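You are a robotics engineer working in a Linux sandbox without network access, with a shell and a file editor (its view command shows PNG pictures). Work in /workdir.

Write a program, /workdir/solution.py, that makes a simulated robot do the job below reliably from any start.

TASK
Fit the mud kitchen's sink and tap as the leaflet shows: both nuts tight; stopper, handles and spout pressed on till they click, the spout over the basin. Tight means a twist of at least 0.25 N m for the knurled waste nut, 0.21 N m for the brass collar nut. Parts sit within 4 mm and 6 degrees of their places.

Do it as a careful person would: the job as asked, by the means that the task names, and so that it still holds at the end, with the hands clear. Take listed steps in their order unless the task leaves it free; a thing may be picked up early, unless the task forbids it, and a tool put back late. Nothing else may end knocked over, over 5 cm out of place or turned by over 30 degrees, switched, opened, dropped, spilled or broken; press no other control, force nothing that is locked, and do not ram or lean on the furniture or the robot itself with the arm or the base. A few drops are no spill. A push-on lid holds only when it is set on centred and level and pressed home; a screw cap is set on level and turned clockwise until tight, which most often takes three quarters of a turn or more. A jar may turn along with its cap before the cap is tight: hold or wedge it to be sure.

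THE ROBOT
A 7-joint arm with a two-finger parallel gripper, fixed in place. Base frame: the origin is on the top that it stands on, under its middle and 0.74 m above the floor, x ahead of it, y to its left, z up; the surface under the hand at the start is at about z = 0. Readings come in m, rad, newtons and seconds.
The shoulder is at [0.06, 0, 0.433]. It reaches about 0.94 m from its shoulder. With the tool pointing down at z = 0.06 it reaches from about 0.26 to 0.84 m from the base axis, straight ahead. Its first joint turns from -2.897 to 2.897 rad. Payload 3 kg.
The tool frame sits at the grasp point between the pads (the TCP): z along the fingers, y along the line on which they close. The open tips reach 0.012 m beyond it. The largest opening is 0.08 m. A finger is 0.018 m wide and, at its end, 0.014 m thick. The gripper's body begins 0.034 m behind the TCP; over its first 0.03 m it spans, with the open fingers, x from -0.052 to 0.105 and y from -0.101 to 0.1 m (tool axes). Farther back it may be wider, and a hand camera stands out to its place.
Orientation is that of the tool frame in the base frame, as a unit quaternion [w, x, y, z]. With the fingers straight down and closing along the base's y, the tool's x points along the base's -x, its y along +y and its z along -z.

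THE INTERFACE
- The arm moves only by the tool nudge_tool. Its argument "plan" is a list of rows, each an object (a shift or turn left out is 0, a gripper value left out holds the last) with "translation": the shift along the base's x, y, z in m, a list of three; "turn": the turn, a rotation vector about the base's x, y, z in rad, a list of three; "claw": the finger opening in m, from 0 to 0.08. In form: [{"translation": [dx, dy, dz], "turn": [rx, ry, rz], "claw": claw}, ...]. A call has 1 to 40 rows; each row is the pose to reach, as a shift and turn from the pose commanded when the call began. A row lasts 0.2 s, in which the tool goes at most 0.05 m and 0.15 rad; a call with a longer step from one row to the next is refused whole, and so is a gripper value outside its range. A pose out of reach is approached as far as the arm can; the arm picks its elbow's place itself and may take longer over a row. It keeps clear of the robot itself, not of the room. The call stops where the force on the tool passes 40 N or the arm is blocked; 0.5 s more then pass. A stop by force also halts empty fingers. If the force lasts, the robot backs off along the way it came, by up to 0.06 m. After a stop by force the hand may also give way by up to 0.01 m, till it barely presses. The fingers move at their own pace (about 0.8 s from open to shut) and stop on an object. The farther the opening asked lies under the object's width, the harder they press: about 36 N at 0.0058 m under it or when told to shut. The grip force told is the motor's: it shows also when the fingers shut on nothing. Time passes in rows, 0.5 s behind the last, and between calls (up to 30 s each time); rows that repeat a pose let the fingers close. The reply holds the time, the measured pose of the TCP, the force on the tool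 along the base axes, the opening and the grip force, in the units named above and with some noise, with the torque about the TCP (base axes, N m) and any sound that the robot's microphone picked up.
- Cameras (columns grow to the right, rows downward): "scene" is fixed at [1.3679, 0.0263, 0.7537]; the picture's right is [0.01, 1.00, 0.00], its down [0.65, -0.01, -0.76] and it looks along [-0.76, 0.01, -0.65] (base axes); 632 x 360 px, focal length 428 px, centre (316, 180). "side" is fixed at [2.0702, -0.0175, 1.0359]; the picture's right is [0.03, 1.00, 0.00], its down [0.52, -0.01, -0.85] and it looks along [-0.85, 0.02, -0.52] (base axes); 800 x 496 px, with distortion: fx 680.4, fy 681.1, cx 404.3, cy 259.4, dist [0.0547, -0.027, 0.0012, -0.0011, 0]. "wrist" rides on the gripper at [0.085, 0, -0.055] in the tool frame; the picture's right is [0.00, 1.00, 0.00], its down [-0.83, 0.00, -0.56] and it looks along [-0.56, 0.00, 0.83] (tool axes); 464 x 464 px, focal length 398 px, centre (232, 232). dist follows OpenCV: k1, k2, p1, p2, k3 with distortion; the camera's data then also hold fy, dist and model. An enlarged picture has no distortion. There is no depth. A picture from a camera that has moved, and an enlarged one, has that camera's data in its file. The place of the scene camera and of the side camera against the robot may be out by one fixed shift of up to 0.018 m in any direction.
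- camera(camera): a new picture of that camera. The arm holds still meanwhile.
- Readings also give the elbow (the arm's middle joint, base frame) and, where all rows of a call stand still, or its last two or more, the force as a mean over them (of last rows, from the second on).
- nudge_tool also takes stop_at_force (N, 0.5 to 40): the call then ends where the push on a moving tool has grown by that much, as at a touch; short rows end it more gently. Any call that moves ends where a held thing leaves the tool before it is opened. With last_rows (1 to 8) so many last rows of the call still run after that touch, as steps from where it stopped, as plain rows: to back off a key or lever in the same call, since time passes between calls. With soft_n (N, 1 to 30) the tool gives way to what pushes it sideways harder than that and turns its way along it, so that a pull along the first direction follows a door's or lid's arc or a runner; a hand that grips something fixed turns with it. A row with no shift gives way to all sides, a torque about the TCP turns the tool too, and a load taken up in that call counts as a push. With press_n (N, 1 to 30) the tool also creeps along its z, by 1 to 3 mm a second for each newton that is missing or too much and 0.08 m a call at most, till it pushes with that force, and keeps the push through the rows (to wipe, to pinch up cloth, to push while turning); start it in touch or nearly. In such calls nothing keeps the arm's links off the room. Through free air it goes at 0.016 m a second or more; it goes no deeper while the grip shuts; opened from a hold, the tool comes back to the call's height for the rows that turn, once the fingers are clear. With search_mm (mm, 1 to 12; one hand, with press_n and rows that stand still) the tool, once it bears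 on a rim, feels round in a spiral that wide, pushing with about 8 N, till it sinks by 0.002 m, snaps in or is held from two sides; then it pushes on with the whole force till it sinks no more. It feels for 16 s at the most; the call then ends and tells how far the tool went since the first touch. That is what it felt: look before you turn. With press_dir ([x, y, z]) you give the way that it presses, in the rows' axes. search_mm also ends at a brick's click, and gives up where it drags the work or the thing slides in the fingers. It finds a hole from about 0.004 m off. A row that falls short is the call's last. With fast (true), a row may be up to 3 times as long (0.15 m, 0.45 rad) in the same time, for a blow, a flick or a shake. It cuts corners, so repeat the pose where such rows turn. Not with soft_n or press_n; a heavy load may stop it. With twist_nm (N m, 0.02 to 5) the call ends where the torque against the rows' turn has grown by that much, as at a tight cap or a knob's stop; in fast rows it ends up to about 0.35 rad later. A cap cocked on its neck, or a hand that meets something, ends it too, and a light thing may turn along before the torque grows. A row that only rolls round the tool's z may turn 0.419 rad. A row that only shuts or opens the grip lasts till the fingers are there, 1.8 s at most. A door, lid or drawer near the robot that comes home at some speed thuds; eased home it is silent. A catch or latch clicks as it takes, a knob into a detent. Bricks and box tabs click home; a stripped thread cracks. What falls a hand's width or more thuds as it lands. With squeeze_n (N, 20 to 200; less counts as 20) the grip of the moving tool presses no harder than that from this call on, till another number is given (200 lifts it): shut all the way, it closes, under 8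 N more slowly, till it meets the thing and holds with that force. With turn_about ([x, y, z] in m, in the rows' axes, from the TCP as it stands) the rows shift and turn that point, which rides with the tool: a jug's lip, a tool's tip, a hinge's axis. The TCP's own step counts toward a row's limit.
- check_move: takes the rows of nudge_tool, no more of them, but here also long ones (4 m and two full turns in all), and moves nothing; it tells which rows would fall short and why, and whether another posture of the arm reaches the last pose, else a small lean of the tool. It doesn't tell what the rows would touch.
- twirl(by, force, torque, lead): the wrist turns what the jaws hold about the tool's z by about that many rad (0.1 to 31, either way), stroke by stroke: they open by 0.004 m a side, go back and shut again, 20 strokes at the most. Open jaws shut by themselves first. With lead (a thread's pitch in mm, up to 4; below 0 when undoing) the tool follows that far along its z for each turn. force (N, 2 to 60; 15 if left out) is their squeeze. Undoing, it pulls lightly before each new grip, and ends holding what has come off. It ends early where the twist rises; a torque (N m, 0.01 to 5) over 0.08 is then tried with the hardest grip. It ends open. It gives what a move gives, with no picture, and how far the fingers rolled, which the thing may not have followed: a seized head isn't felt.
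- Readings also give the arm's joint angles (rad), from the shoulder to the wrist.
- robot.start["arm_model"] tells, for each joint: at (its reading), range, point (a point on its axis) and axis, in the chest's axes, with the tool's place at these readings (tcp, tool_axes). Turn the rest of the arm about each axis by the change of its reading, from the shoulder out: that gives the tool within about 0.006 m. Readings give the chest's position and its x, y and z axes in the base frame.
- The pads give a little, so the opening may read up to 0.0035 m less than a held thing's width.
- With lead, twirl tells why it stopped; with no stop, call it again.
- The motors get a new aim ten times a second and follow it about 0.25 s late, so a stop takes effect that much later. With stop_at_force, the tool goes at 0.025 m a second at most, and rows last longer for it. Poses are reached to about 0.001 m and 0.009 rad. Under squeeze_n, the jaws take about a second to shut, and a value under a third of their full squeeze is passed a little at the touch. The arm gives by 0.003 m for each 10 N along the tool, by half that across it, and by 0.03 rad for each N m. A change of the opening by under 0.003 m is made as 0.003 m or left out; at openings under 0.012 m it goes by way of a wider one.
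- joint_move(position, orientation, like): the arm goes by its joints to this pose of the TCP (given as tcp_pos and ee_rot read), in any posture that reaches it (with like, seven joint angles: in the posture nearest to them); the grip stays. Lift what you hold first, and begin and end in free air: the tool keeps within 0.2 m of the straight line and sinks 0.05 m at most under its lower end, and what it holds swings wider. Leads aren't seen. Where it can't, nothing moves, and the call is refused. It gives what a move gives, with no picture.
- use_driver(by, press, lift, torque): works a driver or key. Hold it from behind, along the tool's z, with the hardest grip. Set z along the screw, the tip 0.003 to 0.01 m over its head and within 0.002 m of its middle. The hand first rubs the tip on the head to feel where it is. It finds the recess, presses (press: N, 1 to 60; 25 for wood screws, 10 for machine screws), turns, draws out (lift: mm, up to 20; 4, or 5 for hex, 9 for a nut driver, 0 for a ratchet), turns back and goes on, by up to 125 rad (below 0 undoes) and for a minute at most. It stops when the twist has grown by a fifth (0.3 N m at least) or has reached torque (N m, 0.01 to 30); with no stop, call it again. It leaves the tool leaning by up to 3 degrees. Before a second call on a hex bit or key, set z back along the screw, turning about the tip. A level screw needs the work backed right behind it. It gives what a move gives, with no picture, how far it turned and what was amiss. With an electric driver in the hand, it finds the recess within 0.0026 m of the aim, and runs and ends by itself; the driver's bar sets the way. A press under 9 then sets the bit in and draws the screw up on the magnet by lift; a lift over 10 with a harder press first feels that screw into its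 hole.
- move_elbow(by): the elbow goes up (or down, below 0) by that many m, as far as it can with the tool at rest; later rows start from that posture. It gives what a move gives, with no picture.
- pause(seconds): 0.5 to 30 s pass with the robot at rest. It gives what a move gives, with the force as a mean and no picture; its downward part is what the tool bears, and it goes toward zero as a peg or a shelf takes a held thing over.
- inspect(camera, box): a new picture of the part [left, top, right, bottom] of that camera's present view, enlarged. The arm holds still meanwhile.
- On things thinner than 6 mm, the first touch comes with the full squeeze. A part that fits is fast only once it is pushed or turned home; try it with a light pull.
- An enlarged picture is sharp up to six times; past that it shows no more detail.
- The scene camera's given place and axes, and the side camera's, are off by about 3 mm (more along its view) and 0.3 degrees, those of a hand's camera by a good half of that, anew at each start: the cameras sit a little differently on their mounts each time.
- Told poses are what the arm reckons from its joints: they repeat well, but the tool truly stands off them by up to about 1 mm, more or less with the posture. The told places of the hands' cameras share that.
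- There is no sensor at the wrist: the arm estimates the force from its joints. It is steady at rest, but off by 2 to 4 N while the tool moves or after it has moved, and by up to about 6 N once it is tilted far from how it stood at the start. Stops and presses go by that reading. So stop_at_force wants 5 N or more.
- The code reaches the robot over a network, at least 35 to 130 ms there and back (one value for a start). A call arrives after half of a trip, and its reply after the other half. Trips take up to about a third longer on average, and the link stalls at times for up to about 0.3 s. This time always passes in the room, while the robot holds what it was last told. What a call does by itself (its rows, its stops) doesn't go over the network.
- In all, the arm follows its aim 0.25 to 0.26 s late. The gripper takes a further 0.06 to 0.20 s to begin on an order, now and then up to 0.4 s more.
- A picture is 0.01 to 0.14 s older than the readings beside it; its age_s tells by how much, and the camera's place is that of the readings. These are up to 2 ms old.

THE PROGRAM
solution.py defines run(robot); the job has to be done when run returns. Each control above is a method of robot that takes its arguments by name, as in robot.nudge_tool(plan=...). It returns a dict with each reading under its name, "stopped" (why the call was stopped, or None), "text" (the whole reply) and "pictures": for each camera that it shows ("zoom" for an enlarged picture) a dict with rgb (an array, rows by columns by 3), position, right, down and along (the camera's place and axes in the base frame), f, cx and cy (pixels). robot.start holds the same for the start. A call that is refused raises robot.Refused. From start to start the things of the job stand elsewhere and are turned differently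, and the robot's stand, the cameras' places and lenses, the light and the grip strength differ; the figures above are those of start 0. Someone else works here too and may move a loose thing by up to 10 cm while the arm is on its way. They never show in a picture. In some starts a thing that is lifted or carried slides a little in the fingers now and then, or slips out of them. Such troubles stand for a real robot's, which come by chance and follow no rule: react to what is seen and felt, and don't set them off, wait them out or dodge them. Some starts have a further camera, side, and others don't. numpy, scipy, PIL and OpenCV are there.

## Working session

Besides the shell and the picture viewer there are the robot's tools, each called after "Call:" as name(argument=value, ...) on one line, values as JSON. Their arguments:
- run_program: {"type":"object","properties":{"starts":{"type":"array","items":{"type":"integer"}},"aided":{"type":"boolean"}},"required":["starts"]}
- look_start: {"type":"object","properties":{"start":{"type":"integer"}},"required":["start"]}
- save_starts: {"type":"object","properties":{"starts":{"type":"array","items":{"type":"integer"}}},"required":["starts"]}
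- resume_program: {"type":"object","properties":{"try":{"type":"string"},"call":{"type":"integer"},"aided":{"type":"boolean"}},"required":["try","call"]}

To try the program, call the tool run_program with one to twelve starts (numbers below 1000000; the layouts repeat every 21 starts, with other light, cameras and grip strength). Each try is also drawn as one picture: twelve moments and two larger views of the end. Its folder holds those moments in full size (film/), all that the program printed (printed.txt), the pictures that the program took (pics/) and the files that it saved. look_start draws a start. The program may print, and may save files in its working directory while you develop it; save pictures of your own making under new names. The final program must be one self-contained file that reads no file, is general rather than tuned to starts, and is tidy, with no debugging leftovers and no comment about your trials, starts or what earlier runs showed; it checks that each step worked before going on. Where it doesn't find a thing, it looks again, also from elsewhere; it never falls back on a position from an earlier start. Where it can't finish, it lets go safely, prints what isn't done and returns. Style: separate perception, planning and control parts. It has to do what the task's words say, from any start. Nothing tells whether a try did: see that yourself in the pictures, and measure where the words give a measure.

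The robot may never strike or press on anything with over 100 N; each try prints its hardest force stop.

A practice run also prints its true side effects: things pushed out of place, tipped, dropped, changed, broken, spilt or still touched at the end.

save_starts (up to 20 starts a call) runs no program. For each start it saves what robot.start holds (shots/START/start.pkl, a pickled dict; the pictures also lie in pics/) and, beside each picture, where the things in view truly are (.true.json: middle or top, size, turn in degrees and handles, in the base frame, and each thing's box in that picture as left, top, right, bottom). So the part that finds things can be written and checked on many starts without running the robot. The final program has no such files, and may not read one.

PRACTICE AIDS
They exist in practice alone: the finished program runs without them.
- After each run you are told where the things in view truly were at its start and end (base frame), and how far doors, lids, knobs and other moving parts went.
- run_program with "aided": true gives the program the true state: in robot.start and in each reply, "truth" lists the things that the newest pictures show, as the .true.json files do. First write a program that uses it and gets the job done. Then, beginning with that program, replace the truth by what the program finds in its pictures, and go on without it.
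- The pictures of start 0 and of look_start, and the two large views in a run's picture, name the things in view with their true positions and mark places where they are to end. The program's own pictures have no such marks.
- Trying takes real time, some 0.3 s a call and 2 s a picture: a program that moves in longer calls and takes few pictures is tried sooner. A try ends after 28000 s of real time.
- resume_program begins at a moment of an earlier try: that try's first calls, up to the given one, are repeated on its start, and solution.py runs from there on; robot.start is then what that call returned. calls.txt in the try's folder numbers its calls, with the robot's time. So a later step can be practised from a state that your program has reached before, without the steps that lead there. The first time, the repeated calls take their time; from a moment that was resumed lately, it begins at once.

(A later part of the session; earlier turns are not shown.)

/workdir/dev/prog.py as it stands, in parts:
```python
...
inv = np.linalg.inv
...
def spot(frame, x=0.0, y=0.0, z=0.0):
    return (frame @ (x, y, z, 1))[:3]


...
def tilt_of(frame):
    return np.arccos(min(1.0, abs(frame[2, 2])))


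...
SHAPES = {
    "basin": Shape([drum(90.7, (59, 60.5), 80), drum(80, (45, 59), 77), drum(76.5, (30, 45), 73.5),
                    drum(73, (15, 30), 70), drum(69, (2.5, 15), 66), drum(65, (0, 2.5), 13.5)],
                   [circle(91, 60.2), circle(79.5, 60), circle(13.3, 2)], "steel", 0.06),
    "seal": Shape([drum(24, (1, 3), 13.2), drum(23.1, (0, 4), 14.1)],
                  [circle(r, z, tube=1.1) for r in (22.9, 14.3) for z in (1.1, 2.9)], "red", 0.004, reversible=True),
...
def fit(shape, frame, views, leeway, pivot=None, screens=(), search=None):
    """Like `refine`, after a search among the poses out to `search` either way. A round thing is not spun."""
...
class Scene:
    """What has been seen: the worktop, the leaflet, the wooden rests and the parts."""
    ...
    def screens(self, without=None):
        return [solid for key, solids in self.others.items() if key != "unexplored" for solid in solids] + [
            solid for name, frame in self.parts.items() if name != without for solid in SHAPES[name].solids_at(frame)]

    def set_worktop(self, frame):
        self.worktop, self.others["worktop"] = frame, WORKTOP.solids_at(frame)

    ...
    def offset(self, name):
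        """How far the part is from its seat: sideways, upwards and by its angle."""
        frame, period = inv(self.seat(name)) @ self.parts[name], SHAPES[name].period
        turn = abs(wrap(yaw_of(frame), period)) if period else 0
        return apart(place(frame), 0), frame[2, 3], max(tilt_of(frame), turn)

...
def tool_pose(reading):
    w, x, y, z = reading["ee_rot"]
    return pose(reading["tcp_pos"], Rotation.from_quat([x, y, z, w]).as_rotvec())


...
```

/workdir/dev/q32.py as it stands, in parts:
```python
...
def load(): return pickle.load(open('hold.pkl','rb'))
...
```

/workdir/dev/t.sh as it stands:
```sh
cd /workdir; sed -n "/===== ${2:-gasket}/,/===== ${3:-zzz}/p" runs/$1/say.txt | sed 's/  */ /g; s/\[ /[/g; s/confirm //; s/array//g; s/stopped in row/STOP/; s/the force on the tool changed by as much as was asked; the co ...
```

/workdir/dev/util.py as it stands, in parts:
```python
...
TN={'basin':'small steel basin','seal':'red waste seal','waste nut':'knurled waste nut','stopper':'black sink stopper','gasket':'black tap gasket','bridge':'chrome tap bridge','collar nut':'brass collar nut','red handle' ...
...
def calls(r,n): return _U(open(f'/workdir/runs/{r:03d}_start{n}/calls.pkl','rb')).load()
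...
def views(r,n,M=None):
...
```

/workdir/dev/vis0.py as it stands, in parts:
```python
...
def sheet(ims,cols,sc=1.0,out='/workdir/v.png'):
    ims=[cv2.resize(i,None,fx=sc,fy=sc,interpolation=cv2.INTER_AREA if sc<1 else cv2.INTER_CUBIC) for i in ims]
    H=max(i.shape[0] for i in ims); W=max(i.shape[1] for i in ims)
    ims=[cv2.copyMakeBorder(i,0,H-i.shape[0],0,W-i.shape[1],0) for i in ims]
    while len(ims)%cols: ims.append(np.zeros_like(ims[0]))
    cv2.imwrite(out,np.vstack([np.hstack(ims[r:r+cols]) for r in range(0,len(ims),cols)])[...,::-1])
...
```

View /workdir/v0.png

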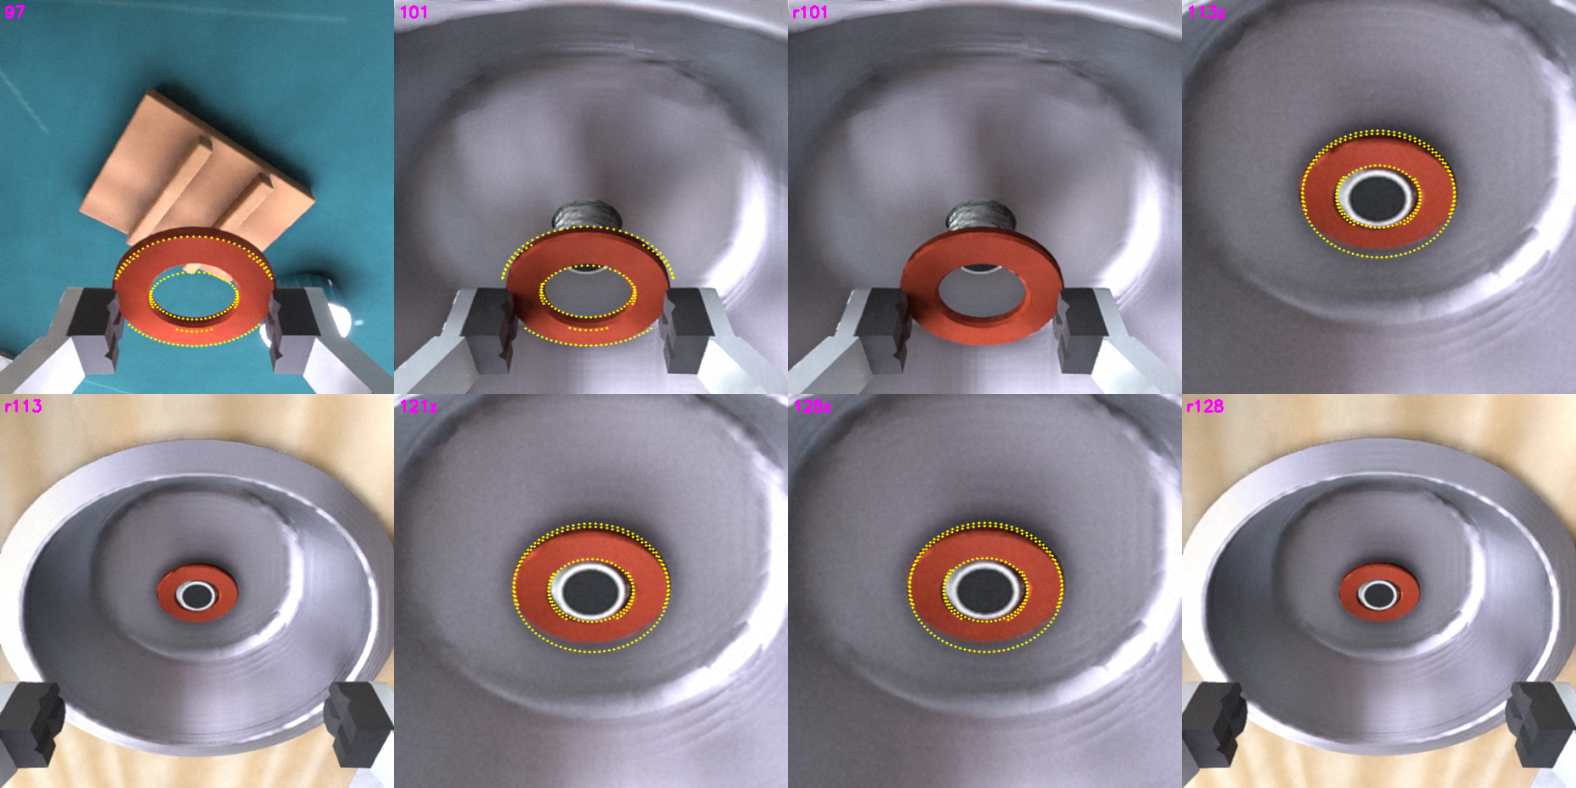

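```bash
cd /workdir/dev && cat > s5.py <<'E'
from util import *
import re
for dname in sorted(glob.glob('/workdir/runs/0[56][570]_start*')):
    r,n=map(int,re.findall(r'(\d+)_start(\d+)',dname)[0])
    if r not in (55,57,60): continue
    d=calls(r,n); N=pickle.load(open(dname+'/notes.pkl','rb')); out=[]
    for e in N:
        if e[1]=='seal':
            rep=d['calls'][e[0]-1][2]; tt=rep.get('truth'); tt=tt['things'] if isinstance(tt,dict) else tt
            t=[x for x in tt if x['name']==TN['seal']]
            if t and t[0]['centre'][2]>0.035: out.append((e[0],t[0]['tilt'],round(np.degrees(tilt_of(e[2]))),((spot(e[2],z=.002)-t[0]['centre'])*1e3).round().astype(int).tolist()))
    print(r,n,out[:4])
d=calls(60,26)
for c in range(329,337): print(c,d['calls'][c-1][2]['joint angles'],d['calls'][c-1][2]['ee_rot'])
print(d['calls'][334][2]['text'])
E
python s5.py
```

```text
55 0 [(75, 0, 0, [0, 1, -1]), (79, 0, 0, [0, 1, -1]), (90, 0, 1, [1, 1, 0])]
55 10 [(125, 1, 3, [1, -1, 0]), (129, 2, 2, [-1, 1, -1]), (140, 1, 2, [-1, 0, -2])]
55 11 [(70, 0, 0, [1, -1, 0]), (74, 1, 0, [1, 0, 0]), (86, 0, 1, [1, -1, -2])]
55 12 [(68, 0, 0, [1, 0, 0]), (72, 0, 0, [0, 0, 0]), (83, 1, 2, [0, 0, -2])]
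55 13 [(70, 0, 0, [0, 0, 0]), (74, 0, 0, [0, 0, -1]), (85, 0, 0, [0, -1, 0])]
55 14 [(119, 0, 0, [0, 0, 0]), (123, 0, 0, [0, 0, 0]), (134, 0, 1, [1, 0, -1])]
55 16 [(93, 0, 0, [-1, 0, 0]), (97, 0, 0, [0, -1, 0]), (108, 3, 1, [0, -2, 1])]
55 3 [(74, 0, 0, [3, 0, -1]), (78, 0, 0, [1, 4, -1]), (89, 12, 1, [0, 0, -1])]
55 4 [(96, 0, 0, [0, 0, -1]), (100, 0, 0, [0, 0, -1]), (111, 3, 2, [0, 1, -3])]
55 5 [(74, 0, 0, [0, 0, -1]), (78, 0, 0, [0, 1, 0]), (89, 0, 0, [0, 0, -1])]
55 7 [(73, 0, 0, [0, 0, -1]), (77, 0, 0, [1, 0, 0]), (88, 0, 0, [1, 0, -1])]
55 9 [(76, 0, 0, [1, 1, 0]), (80, 0, 0, [1, 1, -1]), (91, 1, 0, [-1, 0, 1])]
57 1 [(75, 0, 0, [2, 1, -1]), (79, 0, 0, [1, 2, -1]), (90, 0, 0, [1, 1, 0])]
57 10 [(69, 0, 0, [0, -1, 0]), (73, 0, 0, [1, -1, 0]), (84, 0, 0, [1, -1, -1])]
57 11 [(120, 0, 1, [1, -1, 1]), (124, 1, 2, [-2, 2, -2]), (134, 8, 3, [0, 0, 1])]
57 15 [(74, 0, 0, [0, -2, 0]), (78, 0, 0, [1, -2, -1]), (89, 3, 3, [1, 0, 1])]
57 16 [(76, 0, 0, [-1, 0, 0]), (80, 0, 0, [0, 0, -1]), (91, 0, 1, [-1, -1, 2])]
57 17 [(68, 0, 0, [0, 2, -1]), (72, 0, 0, [0, 2, -1]), (83, 3, 2, [0, 0, 1])]
57 18 [(74, 0, 1, [0, 0, 0])]
57 19 [(75, 0, 0, [-1, 0, 0]), (80, 0, 0, [-1, -1, 0]), (91, 0, 1, [-2, -1, 0])]
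57 2 [(78, 0, 0, [1, 0, -1]), (83, 0, 0, [1, 0, -1]), (95, 0, 1, [0, 0, 0])]
57 4 [(77, 0, 0, [-1, 0, -1]), (81, 0, 0, [0, -1, -1]), (92, 0, 0, [-1, 0, 0])]
57 7 [(73, 0, 2, [2, -1, -2]), (77, 2, 2, [1, 0, 0]), (89, 0, 0, [0, 0, 0])]
57 8 [(67, 0, 0, [1, 1, 0]), (71, 0, 0, [0, 1, -1]), (83, 0, 1, [-1, 1, -1])]
60 21 [(74, 0, 0, [1, -1, -1]), (77, 0, 0, [1, 1, -1]), (88, 3, 2, [2, 0, 0])]
60 22 [(79, 0, 1, [-1, -1, 2]), (83, 1, 1, [0, 0, -1]), (94, 0, 0, [0, 0, 0])]
60 23 [(122, 0, 1, [-1, 2, 2]), (131, 15, 3, [3, -1, -2]), (135, 15, 2, [2, -1, -1]), (138, 15, 2, [4, -2, -4])]
60 24 [(83, 0, 0, [1, 0, 0]), (87, 1, 0, [1, 1, 0]), (98, 4, 2, [1, 1, -1])]
60 25 [(86, 0, 0, [-1, 1, -1]), (90, 0, 0, [-1, 0, -1]), (101, 0, 1, [-1, 0, -1])]
60 26 [(73, 0, 0, [0, 1, 0]), (77, 0, 0, [0, 0, -1]), (88, 0, 0, [-1, 0, 1])]
60 27 [(75, 0, 0, [1, 1, -1]), (79, 0, 0, [1, 1, -1]), (90, 4, 2, [0, 0, 0])]
60 28 [(74, 0, 0, [0, 0, -1]), (78, 0, 0, [0, 0, -1]), (89, 0, 1, [-1, 0, 0])]
60 29 [(71, 0, 0, [1, 0, 0]), (75, 0, 0, [0, 1, 0]), (86, 0, 0, [1, 0, 0])]
60 30 [(97, 0, 2, [-5, -2, -2]), (101, 2, 0, [0, 3, 2]), (113, 11, 2, [0, -4, -6]), (117, 11, 2, [0, -4, -6])]
60 31 [(69, 0, 0, [1, 0, -1]), (73, 0, 0, [1, 0, 0]), (84, 11, 2, [-1, 0, 1])]
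60 32 [(69, 0, 1, [1, 0, 0]), (73, 1, 1, [2, 1, -1]), (84, 3, 2, [1, 0, -2])]
329 [0.052, 0.284, -0.105, 2.686, 0.188, 0.183, 0.681] [-0.005, 0.441, 0.897, 0.0]
330 [0.052, 0.284, -0.103, 2.686, 0.19, 0.183, 0.681] [-0.004, 0.441, 0.897, 0.001]
331 [0.279, 0.305, -0.269, 2.672, 0.478, 0.197, 1.377] [-0.005, 0.792, 0.611, 0.003]
332 [0.44, 0.337, -0.389, 2.655, 0.682, 0.211, 1.806] [-0.002, 0.933, 0.36, 0.005]
333 [-0.155, 0.305, 0.056, 2.69, 0.017, 0.145, -0.279] [0.003, -0.08, 0.997, 0.009]
334 [0.028, 0.316, -0.068, 2.683, 0.278, 0.143, 0.119] [0.001, 0.213, 0.977, 0.01]
335 [-0.098, 0.281, 0.03, 2.754, 0.211, 0.127, -0.133] [-0.008, 0.074, 0.997, 0.017]
336 [-0.098, 0.281, 0.03, 2.754, 0.211, 0.127, -0.133] [-0.008, 0.074, 0.997, 0.017]
clock: 809.6
tcp_pos: [0.4311, -0.0366, 0.132]
ee_rot: [-0.008, 0.074, 0.997, 0.017]
wrist_force: [0.2, -0.3, -0.7]
mean force: [0.1, -0.19, -0.69]
moment: [-0.05, -0.02, -0.1]
gripper_width: 0.0
grasp_force: 27.0
joint angles: [-0.098, 0.281, 0.03, 2.754, 0.211, 0.127, -0.133]
elbow: [0.2261, -0.014, 0.7139]
chest position: [-0.0002, 0.0, 0.4331]
chest axes: [[1.0, 0.0, 0.0], [0.0, 1.0, 0.0], [0.0, 0.0, 1.0]]
fingers rolled: 2.269
strokes: 2
stopped: the grip shut on nothing
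```

```bash
cd /workdir && sh dev/t.sh 060_start25 spout | cut -c1-120 | head -90;  sh dev/t.sh 060_start23 basin waste | grep -e '^\*' -e '^#' | cut -c1-120
```

```text
===== spout
 398 4 t939 [315.8 -321.7 243.4] F [0.5, -0.8, -0.4] w 0.0499 
 399 12 t942 [292.8 -22.6 158.2] F [0.3, -0.4, 0.3] w 0.0499 
* 401 spout sup 0.79 col 1.00 [251.7 33. 10.4] d [-0.2 -0.5 -0. ] r [-0. 0. 0.002]
 402 3 t945 [278.1 -20.8 144.6] F [1.1, -0.9, 0.0] w 0.0499 
 403 8 {'saf': 10} t947 [249.4 -18.6 116.1] F [0.4, -0.1, 0.3] w 0.0499 
* 405 spout sup 0.80 col 1.00 [251.4 33.1 10.4] d [-0.1 -0.3 -0. ] r [-0. 0. 0.001]
 406 4 t950 [249.5 -18.6 116.3] F [0.5, 0.3, 0.6] w 0.0146 
 407 6 t952 [249. -18.6 156.1] F [1.3, -0.4, -0.7] w 0.0146 
* 409 spout sup 0.76 col 1.00 [251.1 33.3 50.6] d [-0. 0.1 0.2] r [0.002 0. -0.001]
 410 16 t958 [356.4 -336.6 298.2] F [0.3, 0.4, -0.9] w 0.0146 
 411 10 t961 [345.6 -399.7 272.7] F [-0.9, -2.1, 1.0] w 0.0146 
* 413 spout sup 0.79 col 0.99 [297.4 -401.5 165.7] d [-0.1 -0.4 0.1] r [-0.003 -0. 0.002]
 414 1 {'saf': 7} t963 [345.4 -399.2 269.4] F [-2.8, -1.1, 0.9] w 0.0146 
 415 1 {'saf': 7} t964 [345.2 -399.5 266.4] F [0.5, -1.6, -0.1] w 0.0146 
 416 1 {'saf': 7} t964 [346.4 -399. 262.7] F [-0.5, -1.1, -0.1] w 0.0146 
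 417 1 {'saf': 7} t965 [345.3 -399.5 260. ] F [-0.1, -2.2, 1.4] w 0.0146 
 418 6 {'saf': 7} t967 [346. -399.7 241.3] F [0.0, -1.6, 3.7] w 0.0146  STOP 6: 
* 418 set on spout 134.4606 [0.047 -0.22 -1.539]
 419 4 t969 [346. -399.1 252. ] F [-0.8, -1.4, 1.8] w 0.0446 
 420 11 {'saf': 15} t972 [345.6 -363.6 286.9] F [-1.4, -0.7, 1.1] w 0.0446 
 421 1 t973 [344.6 -365. 286.8] F [-1.5, -1.4, 1.8] w 0.0497 
 422 18 t977 [299.5 -400.8 277.1] F [-1.2, 0.0, -0.4] w 0.0497 
* 424 spout sup 0.76 col 1.00 [296.3 -400.5 139.2] d [-0.7 0.1 4.8] r [0.015 0.02 -0.169]
 425 3 t980 [300.5 -403.1 281.8] F [-1.2, -2.0, 1.2] w 0.0497 
* 427 spout sup 0.74 col 1.00 [296. -400.3 139.2] d [-0.3 0.2 -0. ] r [-0. 0. 0.]
 428 3 t982 [300.6 -402.9 262.4] F [-0.4, -0.5, 1.0] w 0.0497 
 429 8 {'saf': 10} t985 [299.8 -401.9 222.4] F [-0.9, -3.2, 0.5] w 0.0497 
* 431 spout sup 0.81 col 0.96 [295.7 -400.3 139.2] d [-0.3 -0.1 -0. ] r [0. -0. -0.]
 432 4 t988 [299.8 -401.9 222.3] F [-2.8, -2.2, 2.6] w 0.015 
 433 3 {'saf': 15} t989 [298.4 -400.4 222.2] F [-2.5, -1.5, 0.1] w 0.015 
 434 16 {'saf': 15.891992544134206} t992 [298.6 -400.6 222.4] F [-0.6, -0.1, 2.6] w 0.015  STOP 10: 
 435 19 {'saf': 21.397425215448706} t995 [298.7 -400.8 222.5] F [-1.6, -0.5, 1.1] w 0.015  STOP 12: 
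 436 22 {'saf': 28.895802212593363} t998 [298.5 -400.8 222.2] F [0.0, -0.6, -0.6] w 0.015  STOP 16: 
 437 24 {'saf': 34.59638929748897} t1003 [298.8 -400.8 222.1] F [-1.3, 0.5, 3.1] w 0.0151  STOP 19: 
* 437 clicked spout 138.9991 34 0
 438 4 t1005 [299. -400.4 221.7] F [-0.9, -2.6, 0.1] w 0.0451 
 439 11 {'saf': 15} t1008 [298.8 -399.9 271.6] F [-1.6, 0.0, 1.5] w 0.0451 
# the spout has not clicked; trying again
 440 8 {'saf': 28} t1010 [299.3 -400.6 312.1] F [-1.1, -0.8, 0.1] w 0.0451 
 441 1 t1011 [298.7 -401.7 297.1] F [-0.5, -1.1, 0.1] w 0.0501 
 442 1 t1012 [298.3 -400.7 281.2] F [-1.3, 0.1, -0.4] w 0.0501 
* 444 spout sup 0.77 col 1.00 [296.3 -400.5 138.7] d [-0.1 -0.2 -0.2] r [-0.004 0.01 -0.021]
 445 3 t1015 [299.4 -401. 261.2] F [-0.9, -0.9, -0.6] w 0.0501 
 446 8 {'saf': 10} t1017 [299. -400.5 221.4] F [0.7, -1.6, 1.9] w 0.0501 
* 448 spout sup 0.83 col 0.98 [296.2 -400.8 138.6] d [-0.1 -0.3 -0.1] r [-0.002 -0.002 0. ]
 449 4 t1020 [299. -400.5 221.6] F [0.7, -1.5, 1.8] w 0.0151 
 450 1 {'saf': 15} t1021 [298.5 -400.3 221.5] F [-1.5, 0.1, 1.0] w 0.0151 
 451 16 {'saf': 15.008830632217988} t1024 [298.8 -401. 221.4] F [0.3, -0.7, 4.2] w 0.0151  STOP 11: 
 452 19 {'saf': 19.79801442184136} t1027 [298.6 -401.2 221.2] F [-1.3, -1.2, 3.9] w 0.0151  STOP 13: 
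 453 22 {'saf': 26.09781623057277} t1031 [298.7 -401.2 221.1] F [-1.5, -0.2, 3.7] w 0.0151  STOP 16: 
 454 24 {'saf': 30.302217768951234} t1035 [298.7 -401.4 221. ] F [-1.6, 2.4, 4.8] w 0.0151  STOP 19: 
* 454 clicked spout 138.1043 34 0
 455 4 t1038 [299. -402.1 220.1] F [-1.3, -1.9, 1.1] w 0.0451 
 456 11 {'saf': 15} t1040 [299.1 -402.3 269.9] F [-0.3, -0.4, 1.4] w 0.0451 
# the spout has not clicked; trying again
 457 8 {'saf': 28} t1042 [299.1 -402.1 310.3] F [-1.0, -0.6, 1.6] w 0.0451 
 458 1 t1044 [298.2 -402.6 295.8] F [0.0, -0.2, 0.8] w 0.0501 
 459 1 t1044 [297.8 -402.2 280.8] F [-1.8, -1.6, 1.5] w 0.0501 
* 461 spout sup 0.81 col 1.00 [296.2 -400.5 138.5] d [-0.6 1. 0.5] r [0.005 0.02 -0.032]
 462 2 t1047 [300. -401.6 261.8] F [0.9, 0.5, 2.4] w 0.0501 
 463 8 {'saf': 10} t1049 [299.4 -401.4 221.3] F [0.9, 0.7, -0.1] w 0.0501 
* 465 spout sup 0.81 col 0.97 [296. -400.7 138.1] d [-0.1 -0.2 -0.4] r [-0.003 -0.001 -0. ]
 466 4 t1052 [299.4 -401.4 221.4] F [1.0, 0.5, -0.1] w 0.0151 
 467 1 {'saf': 15} t1053 [298.5 -400.9 221.3] F [-0.4, -0.5, 1.3] w 0.0151 
 468 16 {'saf': 14.700604591535718} t1056 [299. -401.3 221.3] F [-1.3, -0.3, 1.7] w 0.0151  STOP 11: 
 469 19 {'saf': 22.30199717803104} t1060 [298.9 -401.3 221.3] F [0.8, 0.0, 4.5] w 0.0151  STOP 16: 
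 470 22 {'saf': 25.49842281734901} t1064 [298.8 -401.6 221.2] F [0.7, -0.7, 3.6] w 0.0151  STOP 17: 
 471 24 {'saf': 30.40002559953921} t1067 [296.3 -400.7 219.3] F [-4.7, 1.4, 5.7] w 0.0153  heard: snap STOP 16: 
* 471 clicked spout 136.0558 34 1
 472 4 t1070 [296.2 -400.7 219.3] F [0.0, -1.4, 1.5] w 0.0452 
 473 11 {'saf': 15} t1072 [298.8 -400.5 269.1] F [-0.7, 0.0, 1.3] w 0.0452 
 474 7 t1074 [304. -381.9 297. ] F [-0.3, -0.9, 0.7] w 0.0452 
 475 12 t1077 [296.3 -316.3 382.7] F [0.1, -1.7, 0.6] w 0.08 
* 477 spout sup 0.77 col 1.00 [297.1 -400.5 134.5] d [0.1 -0.2 -0.6] r [-0.014 -0.006 0.017]
* 477 inspect spout [0. 0. 0.017]
# the spout is fitted
real time 1112
* 40 basin sup 0.84 col 0.98 [456.3 -698.3 0. ] d [-1.5 -0.6 0. ] r [0. 0. 0.]
* 44 basin sup 0.82 col 0.93 [456.6 -698.6 0. ] d [0.3 -0.3 0. ] r [0. 0. 0.]
* 48 basin sup 0.85 col 0.86 [449.3 -694.5 33.6] d [-2.5 0.1 3.8] r [-0.012 0.021 -0.002]
* 52 basin sup 0.79 col 0.98 [434.8 -351.7 105.7] d [-0. -2.4 -4.2] r [0.018 -0.036 0.008]
# the basin has moved in the fingers; trying again
* 55 basin sup 0.65 col 0.99 [434.9 -349.5 149.1] d [0. 2.6 4.2] r [-0.017 0.036 -0.007]
* 59 basin sup 0.81 col 0.98 [434. -352.1 105.3] d [0.1 -2.9 -4.4] r [0.017 -0.035 0.007]
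# the basin has moved in the fingers; trying again
* 62 basin sup 0.68 col 0.99 [434.6 -349.9 149.1] d [0. 3. 4.4] r [-0.017 0.036 -0.007]
* 64 set down basin 0.1074 0.2494 [0.454 -0.698 0.006 1. ]
# the basin cannot be brought to its seat in this grip; trying again
* 80 stray basin 0.86 mid [443.4 -692.1 31.3] tilt 0 true [442.0, -693.0, 31.0] tilt 0
* 85 basin sup 0.79 col 0.98 [441.6 -692.7 0. ] d [-1.9 -0.9 0. ] r [0. 0. 0.]
* 89 basin sup 0.60 col 0.95 [442.8 -692.7 0. ] d [1.2 0.3 0. ] r [0. 0. 0.]
* 93 basin sup 0.83 col 0.94 [434.2 -689.6 32.6] d [-3.4 -1.7 2.6] r [-0.007 -0.03 0.004]
* 97 basin sup 0.72 col 1.00 [437.6 -352.6 103.6] d [4.4 1.1 -5.8] r [-0.01 0.001 -0.004]
* 102 set on basin 51.3231 [0.74 -0.607 -7.62 ]
* 109 basin sup 0.90 col 1.00 [436. -349.6 35.4] d [1.1 -0.2 -12.1] r [-0.002 -0.02 0. ]
* 109 inspect basin [0.001 -0.001 0.02 ]
# the basin is fitted
* 114 seal sup 0.89 col 0.91 [259.8 -625.3 15.4] d [-1. 0.7 0. ] r [0. 0. 0.]
* 118 seal sup 0.80 col 0.98 [260. -625.4 15.4] d [0.2 -0.1 0. ] r [0. 0. 0.]
* 122 seal sup 0.78 col 0.81 [260. -625.4 56.8] d [0.7 0. 1.6] r [0.019 -0.001 2.618]
# the seal is not in the fingers; trying again
* 131 seal sup 0.69 col 0.70 [437.6 -352.4 42.6] d [2.7 -3. -1.7] r [0.044 0.001 -0. ]
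* 131 inspect seal [0.004 0.004 0.044]
# the seal could not be gripped where it lay; trying again
* 135 seal sup 0.69 col 0.69 [436.7 -352. 43.5] d [1.8 -2.5 -0.7] r [0.039 0.003 -0. ]
* 135 inspect seal [0.003 0.005 0.039]
* 138 seal sup 0.69 col 0.73 [439.2 -352.5 40.6] d [4.3 -3.1 -3.6] r [0.039 0.004 -0. ]
* 138 inspect seal [0.005 0.002 0.04 ]
# the seal could not be gripped where it lay; trying again
* 142 seal sup 0.69 col 0.71 [437.3 -352. 43. ] d [2.4 -2.6 -1.2] r [0.049 0.013 -0. ]
* 142 inspect seal [0.004 0.004 0.051]
* 145 seal sup 0.68 col 0.71 [437.5 -351.9 42.7] d [2.6 -2.5 -1.6] r [0.04 0.003 -0. ]
* 145 inspect seal [0.004 0.004 0.04 ]
# the seal is fitted
```

```bash
cd /workdir/dev && cat ../src/c_perception.py | sed -n 95,242p
```

```text
            "table": lambda: ramp(red, -0.2, -0.4) * ramp(blue, 0.36, 0.22),
        }[name]().astype(np.float32)


class Outline:
    """The edges of a shape that one view shows, when the shape stands about at a pose."""

    def __init__(self, shape, frame, view, screens=()):
        rows = np.vstack(shape.edges)
        points, ways, tube = rows[:, :3], rows[:, 3:6], rows[:, 6:]
        side = tube * unit(np.cross(ways, points - place(inv(frame) @ view.camera)))
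        both = tube[:, 0] > 0
        points = np.vstack([points + side, (points - side)[both]])
        ways = np.vstack([ways, ways[both]])
        seen = view.sees(carry(frame, points), shape.solids_at(frame) + list(screens))
        self.view, self.points, self.ways = view, points[seen], ways[seen]

    def __len__(self):
        return len(self.points)

    def pixels(self, frame):
        return self.view.project(carry(frame, self.points))

    def normals(self, frame):
        along = unit(self.view.project(carry(frame, self.points + 0.1 * MM * self.ways)) - self.pixels(frame))
        return along[..., ::-1] * (-1, 1)

    def strength(self, frames, gap):
        """How clearly each point lies on an edge (0 to 1), for each of a stack of poses."""
        pixels, normals = self.pixels(frames), gap * self.normals(frames)
        step = norm(self.view.sample(self.view.tone, pixels + normals)
                    - self.view.sample(self.view.tone, pixels - normals), axis=-1)
        return step ** 2 / (step ** 2 + EDGE_STEP ** 2)

    def match(self, frame, reach):
        """For each point the best edge within `reach` pixels: its place, normal and weight."""
        pixels, normals = self.pixels(frame), self.normals(frame)
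        offsets = np.arange(-reach - 2, reach + 2.1, 0.5)
        profile = self.view.sample(self.view.tone, pixels[:, None] + offsets[:, None] * normals[:, None])
        slope = 6 * norm(gaussian_filter1d(profile, 1.2, axis=1, order=1, mode="nearest"), axis=-1)
        peaks = (slope[:, 1:-1] > slope[:, :-2]) & (slope[:, 1:-1] >= slope[:, 2:])
        merit = peaks * np.sqrt(slope[:, 1:-1]) * np.exp(-(offsets[1:-1] / reach) ** 2)
        rows, best = np.arange(len(self)), merit.argmax(1) + 1
        left, peak, right = (slope[rows, best + k] for k in (-1, 0, 1))
        offset = offsets[best] + (0.25 * (left - right) / np.minimum(left - 2 * peak + right, -1e-6)).clip(-0.5, 0.5)
        weight = peaks[rows, best - 1] * peak ** 2 / (peak ** 2 + EDGE_STEP ** 2)
        return pixels + offset[:, None] * normals, normals, weight


EDGE_STEP = 0.15          # the change of log colour across an edge that counts as half clear
DOUBT = 0.04              # a pose away from the expected one has to fit better by this much


def outlines_of(shape, frame, views, screens=()):
    return [outline for view in views if len(outline := Outline(shape, frame, view, screens)) >= 12]


def moved(frame, pivot, change):
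    """The frame after a shift and a turn (six numbers) in the pivot's axes, about its origin."""
    return pivot @ pose(change[:3], change[3:]) @ inv(pivot) @ frame


def refine(shape, frame, views, leeway, pivot, screens=(), reaches=(6, 4, 2.5, 2)):
    """Draws the shape's edges onto the pictures' edges.

    `leeway` says how far it may well shift and turn in the pivot's axes. Returns the pose
    and the share of its edges that the pictures bear out."""
    leeway = np.asarray(leeway, float)
    free = np.flatnonzero(leeway)
    scaled, support = np.zeros(len(free)), 0.0

    def frame_at(values):
        change = np.zeros(6)
        change[free] = values * leeway[free]
        return moved(frame, pivot, change)

    outlines = outlines_of(shape, frame, views, screens)
    if not outlines:
        return frame, 0.0
    for reach in reaches:
        found = [outline.match(frame_at(scaled), reach) for outline in outlines]
        targets, normals, weights = (np.concatenate(column) for column in zip(*found))

        def misses(values):
            pixels = np.concatenate([outline.pixels(frame_at(values)) for outline in outlines])
            return ((pixels - targets) * normals).sum(1)

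        slopes = np.array([(misses(scaled + 0.01 * e) - misses(scaled)) / 0.01 for e in np.eye(len(free))])
        for _ in range(3):
            miss = misses(scaled)
            trust = weights / (1 + (miss / (0.4 * reach)) ** 2) ** 2 * 30 * len(outlines) / len(miss)
            scaled = scaled - np.linalg.solve((slopes * trust) @ slopes.T + np.eye(len(free)),
                                              (slopes * trust) @ miss + scaled)
        support = np.mean(weights * ramp(np.abs(misses(scaled)), 2.5, 1.2))
    return frame_at(scaled), support


def climb(merit, frames, pivot, spread, shares, tries=50):
    """Moves each of the poses uphill by random steps about the pivot, which is given in their frame.

    The steps are the spread times one share after another. Returns the poses, the best first."""
    random, rows = np.random.default_rng(0), np.arange(len(frames))
    for share in shares:
        steps = random.normal(size=(tries, 6)) * spread * share
        steps[0] = 0
        tried = frames[:, None] @ (pivot @ poses(steps) @ inv(pivot))
        merits = merit(tried.reshape(-1, 4, 4), share).reshape(-1, tries)
        frames = tried[rows, merits.argmax(1)]
    return frames[np.argsort(-merits.max(1))]


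def distinct(frames, alike, count):
    """The first few of the poses of which no two are alike."""
    chosen = []
    for frame in frames:
        if not any(alike(frame, other) for other in chosen):
            chosen.append(frame)
        if len(chosen) == count:
            break
    return np.array(chosen)


def fit(shape, frame, views, leeway, pivot=None, screens=(), search=None):
    """Like `refine`, after a search among the poses out to `search` either way. A round thing is not spun."""
    pivot = level(place(frame), yaw_of(frame)) if pivot is None else pivot
    shows = np.r_[1.0, 1, 1, (np.abs(frame[:3, 2] @ pivot[:3, :3]) < 0.85) | bool(shape.period)]
    leeway, search = shows * leeway, shows * (leeway if search is None else search)
    outlines = outlines_of(shape, frame, views, screens)
    if not outlines:
        return frame, 0.0
    points = outlines[0].points
    pixel = outlines[0].view.pixel_size(carry(frame, points.mean(0)))[0]
    frames = pivot @ poses(np.random.default_rng(0).uniform(-search, search, (2000, 6))) @ inv(pivot) @ frame
    span = np.median(norm(outlines[0].pixels(frames) - outlines[0].pixels(frame), axis=-1))

    def merit(stack, share):
        return sum(outline.strength(stack, np.clip(share * span, 1.2, 5)).mean(1) for outline in outlines)

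    def alike(first, second):
        return norm(carry(first, points) - carry(second, points), axis=1).mean() < 2 * pixel

    frames = distinct(frames[np.argsort(-merit(frames, 0.2))], alike, 12)
    frames = climb(merit, frames, inv(frame) @ pivot, search, np.geomspace(0.2, 0.02, 8))
    unmoved, support = refine(shape, frame, views, leeway, pivot, screens, (3, 2.5, 2))
    results = [refine(shape, start, views, leeway, pivot, screens, (3, 2.5, 2))
               for start in distinct(frames, alike, 4)]
    best, most = max(results, key=lambda result: result[1])
    return (unmoved, support) if most < support + DOUBT else refine(shape, best, views, leeway, pivot, screens, (2.5, 2))
```

```bash
cd /workdir/dev && python - <<'E'
from util import *
ims=[]
for r,n,c in ((60,23,131),(60,31,84),(55,3,89),(57,11,134),(60,30,113),(60,24,98),(60,29,86),(55,4,111)):
    v=[v for v in views(r,n) if v.n==c][0]
    im=cv2.resize(v.rgb[152:312,152:312],None,fx=2.5,fy=2.5,interpolation=cv2.INTER_CUBIC); cv2.putText(im,f'{r} {n}',(5,20),0,0.6,(255,0,255),2); ims.append(im)
sheet(ims,4,1)
E
```

```text
(no output)
```

View /workdir/v.png

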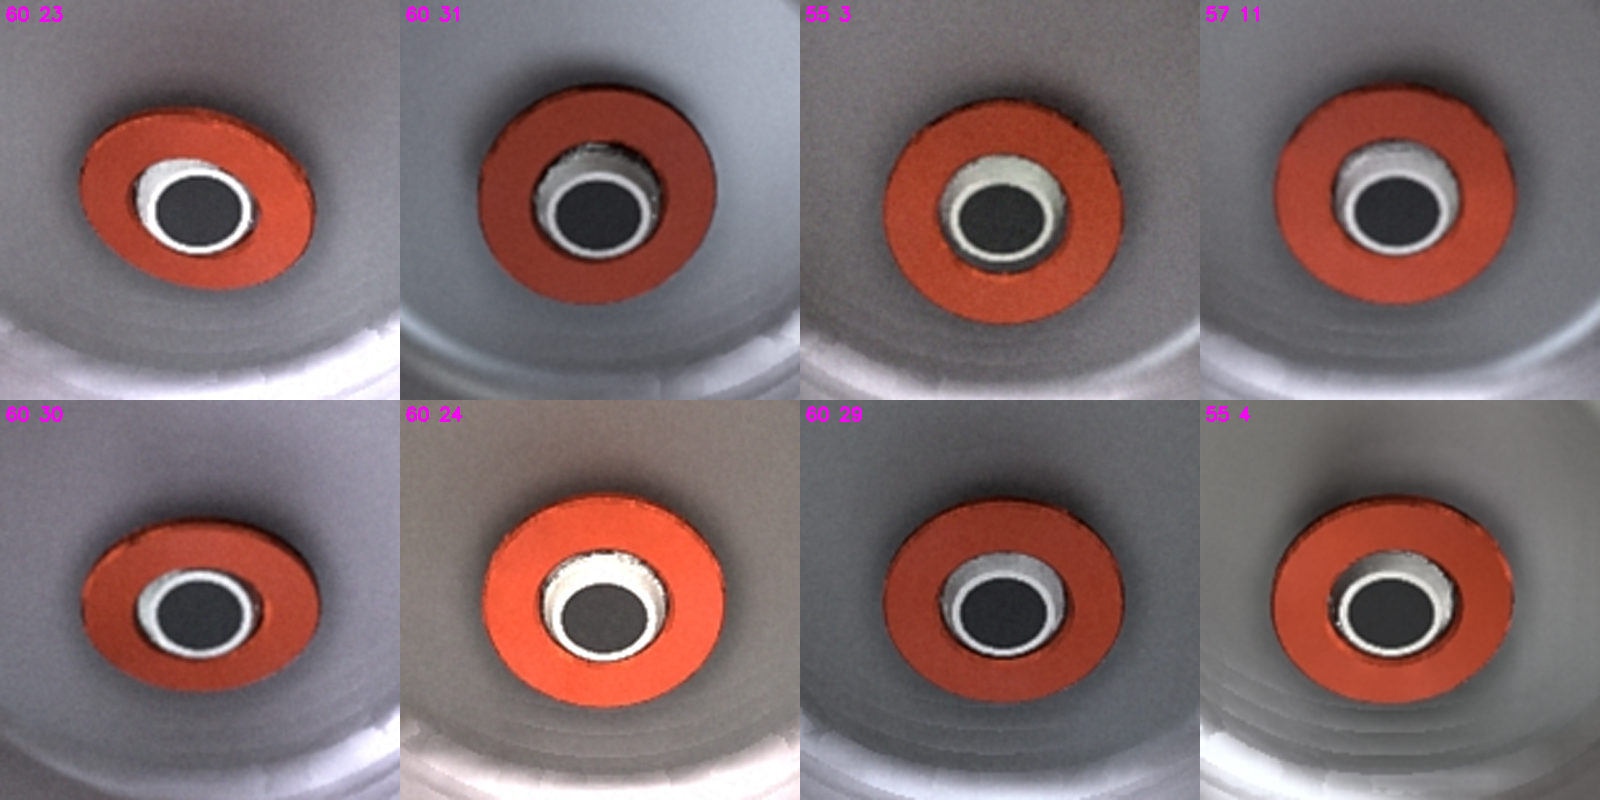

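```bash
cd /workdir/dev && cat > s6.py <<'E'
from util import *
import re,prog
prog.note=lambda *a:None
data=[]
for dname in sorted(glob.glob('/workdir/runs/0*_start*')):
    r,n=map(int,re.findall(r'(\d+)_start(\d+)',dname)[0])
    if r not in (55,57,60): continue
    d=calls(r,n); N=pickle.load(open(dname+'/notes.pkl','rb')); cal=[e for e in N if e[1]=='calib'][0]
    Vs={v.n:v for v in views(r,n,cal[3])}
    prev=None;k=0
    for e in N:
        if e[1]=='seal':
            rep=d['calls'][e[0]-1][2]; tt=rep.get('truth'); tt=tt['things'] if isinstance(tt,dict) else tt
            t=[x for x in tt if x['name']==TN['seal']]; v=Vs[e[0]]
            if not t: continue
            if t[0]['centre'][2]<0.035: prev=(e,v); k=0
            elif v.opening<0.05:
                grip=inv(prev[0][2])@tool_pose([c[2] for c in d['calls'][prev[0][0]:e[0]] if 'gripper_width' in c[2] and c[2]['gripper_width']<0.05][0])
                data.append(('hand',r,n,e[0],v,cal[2],t[0],grip,np.array(prev[0][2])))
            elif k<1: data.append(('seat',r,n,e[0],v,cal[2],t[0],None,None)); k+=1
pickle.dump(data,open('/tmp/seal.pkl','wb')); print(len(data))
E
python s6.py; cat > s7.py <<'E'
from util import *
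import prog
data=pickle.load(open('/tmp/seal.pkl','rb'))
for kind,r,n,c,v,W,t,grip,_ in data:
    if kind!='seat': continue
    sc=Scene(); sc.set_worktop(W); sc.parts['basin']=sc.seat('basin')
    seat=sc.seat('seal',44.25)
    o=[]
    for lee,se in (((0.003,0.003,0.004,0.05,0.05,0.05),(0.003,0.003,0.00875,0,0,0)),((0.003,0.003,0.004,0.2,0.2,0.05),(0.003,0.003,0.00875,0.25,0.25,0))):
        f,s=fit(SHAPES['seal'],seat,[v],lee,None,sc.screens('seal'),se); sc.parts['seal']=f
        a,z,ang=sc.offset('seal'); o.append('sup %.2f aside %.1f up %.1f tilt %2.0f'%(s,a*1e3,z*1e3,np.degrees(ang)))
    print(r,n,'true tilt',t['tilt'],'z',t['centre'][2],'|',' | '.join(o))
E
python s7.py
```

```text
105
55 0 true tilt 0 z 0.049 | sup 0.95 aside 0.6 up 8.0 tilt  1 | sup 0.95 aside 0.7 up 8.2 tilt  1
55 10 true tilt 1 z 0.049 | sup 0.92 aside 0.2 up 6.8 tilt  2 | sup 0.93 aside 0.5 up 6.4 tilt  3
55 11 true tilt 0 z 0.049 | sup 0.92 aside 0.6 up 7.0 tilt  1 | sup 0.92 aside 0.7 up 7.1 tilt  1
55 12 true tilt 1 z 0.051 | sup 0.94 aside 0.3 up 8.7 tilt  2 | sup 0.93 aside 0.3 up 8.1 tilt  2
55 13 true tilt 0 z 0.05 | sup 0.90 aside 0.5 up 9.1 tilt  0 | sup 0.91 aside 0.4 up 8.6 tilt  2
55 14 true tilt 0 z 0.051 | sup 0.90 aside 0.5 up 9.9 tilt  1 | sup 0.91 aside 0.9 up 10.8 tilt  0
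55 16 true tilt 3 z 0.049 | sup 0.94 aside 1.5 up 9.4 tilt  2 | sup 0.94 aside 1.4 up 9.3 tilt  3
55 3 true tilt 12 z 0.049 | sup 0.75 aside 0.6 up 7.1 tilt  1 | sup 0.92 aside 0.8 up 9.4 tilt 11
55 4 true tilt 3 z 0.05 | sup 0.90 aside 0.4 up 6.9 tilt  2 | sup 0.93 aside 0.6 up 6.9 tilt  5
55 5 true tilt 0 z 0.049 | sup 0.89 aside 0.5 up 7.5 tilt  0 | sup 0.89 aside 0.6 up 7.6 tilt  0
55 7 true tilt 0 z 0.048 | sup 0.93 aside 0.4 up 6.9 tilt  0 | sup 0.93 aside 0.6 up 5.9 tilt  1
55 9 true tilt 1 z 0.042 | sup 0.93 aside 2.1 up 2.3 tilt  0 | sup 0.92 aside 2.1 up 2.4 tilt  0
57 1 true tilt 0 z 0.049 | sup 0.90 aside 0.8 up 8.5 tilt  0 | sup 0.90 aside 0.8 up 8.5 tilt  0
57 10 true tilt 0 z 0.05 | sup 0.94 aside 0.5 up 8.3 tilt  0 | sup 0.90 aside 0.4 up 7.8 tilt  2
57 11 true tilt 8 z 0.048 | sup 0.88 aside 1.5 up 8.9 tilt  3 | sup 0.87 aside 0.7 up 7.7 tilt  5
57 15 true tilt 3 z 0.042 | sup 0.95 aside 1.8 up 2.5 tilt  2 | sup 0.96 aside 1.7 up 2.3 tilt  3
57 16 true tilt 0 z 0.041 | sup 0.95 aside 1.1 up 2.1 tilt  1 | sup 0.95 aside 1.0 up 2.1 tilt  1
57 17 true tilt 3 z 0.049 | sup 0.94 aside 0.8 up 9.1 tilt  2 | sup 0.94 aside 0.6 up 8.7 tilt  2
57 19 true tilt 0 z 0.048 | sup 0.88 aside 0.5 up 7.2 tilt  1 | sup 0.88 aside 0.5 up 7.3 tilt  1
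57 2 true tilt 0 z 0.05 | sup 0.92 aside 0.7 up 9.5 tilt  1 | sup 0.93 aside 0.9 up 9.7 tilt  0
57 4 true tilt 0 z 0.048 | sup 0.91 aside 0.6 up 7.7 tilt  0 | sup 0.91 aside 0.7 up 7.7 tilt  0
57 7 true tilt 0 z 0.049 | sup 0.94 aside 1.5 up 9.0 tilt  0 | sup 0.93 aside 1.5 up 9.1 tilt  1
57 8 true tilt 0 z 0.049 | sup 0.91 aside 0.4 up 7.7 tilt  1 | sup 0.90 aside 0.4 up 7.5 tilt  1
60 21 true tilt 3 z 0.049 | sup 0.92 aside 1.0 up 8.9 tilt  2 | sup 0.93 aside 0.6 up 8.4 tilt  3
60 22 true tilt 0 z 0.049 | sup 0.91 aside 0.5 up 8.5 tilt  0 | sup 0.94 aside 0.5 up 9.1 tilt  1
60 23 true tilt 15 z 0.047 | sup 0.69 aside 4.0 up 4.1 tilt  3 | sup 0.93 aside 0.6 up 6.5 tilt 16
60 24 true tilt 4 z 0.049 | sup 0.93 aside 0.3 up 7.8 tilt  2 | sup 0.94 aside 0.1 up 7.0 tilt  4
60 25 true tilt 0 z 0.048 | sup 0.92 aside 0.2 up 6.8 tilt  1 | sup 0.92 aside 0.2 up 6.8 tilt  1
60 26 true tilt 0 z 0.048 | sup 0.93 aside 0.7 up 8.2 tilt  0 | sup 0.93 aside 0.7 up 8.3 tilt  0
60 27 true tilt 4 z 0.049 | sup 0.91 aside 1.2 up 8.8 tilt  2 | sup 0.91 aside 0.9 up 8.3 tilt  3
60 28 true tilt 0 z 0.05 | sup 0.93 aside 1.2 up 9.3 tilt  1 | sup 0.94 aside 1.5 up 7.8 tilt  1
60 29 true tilt 0 z 0.049 | sup 0.90 aside 0.6 up 8.7 tilt  0 | sup 0.93 aside 1.0 up 9.6 tilt  1
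60 30 true tilt 11 z 0.047 | sup 0.73 aside 5.6 up 1.0 tilt  2 | sup 0.94 aside 0.4 up 6.7 tilt 12
60 31 true tilt 11 z 0.047 | sup 0.87 aside 1.5 up 7.7 tilt  2 | sup 0.93 aside 0.5 up 6.8 tilt  7
60 32 true tilt 3 z 0.05 | sup 0.95 aside 0.4 up 7.7 tilt  2 | sup 0.95 aside 0.2 up 7.3 tilt  3
```

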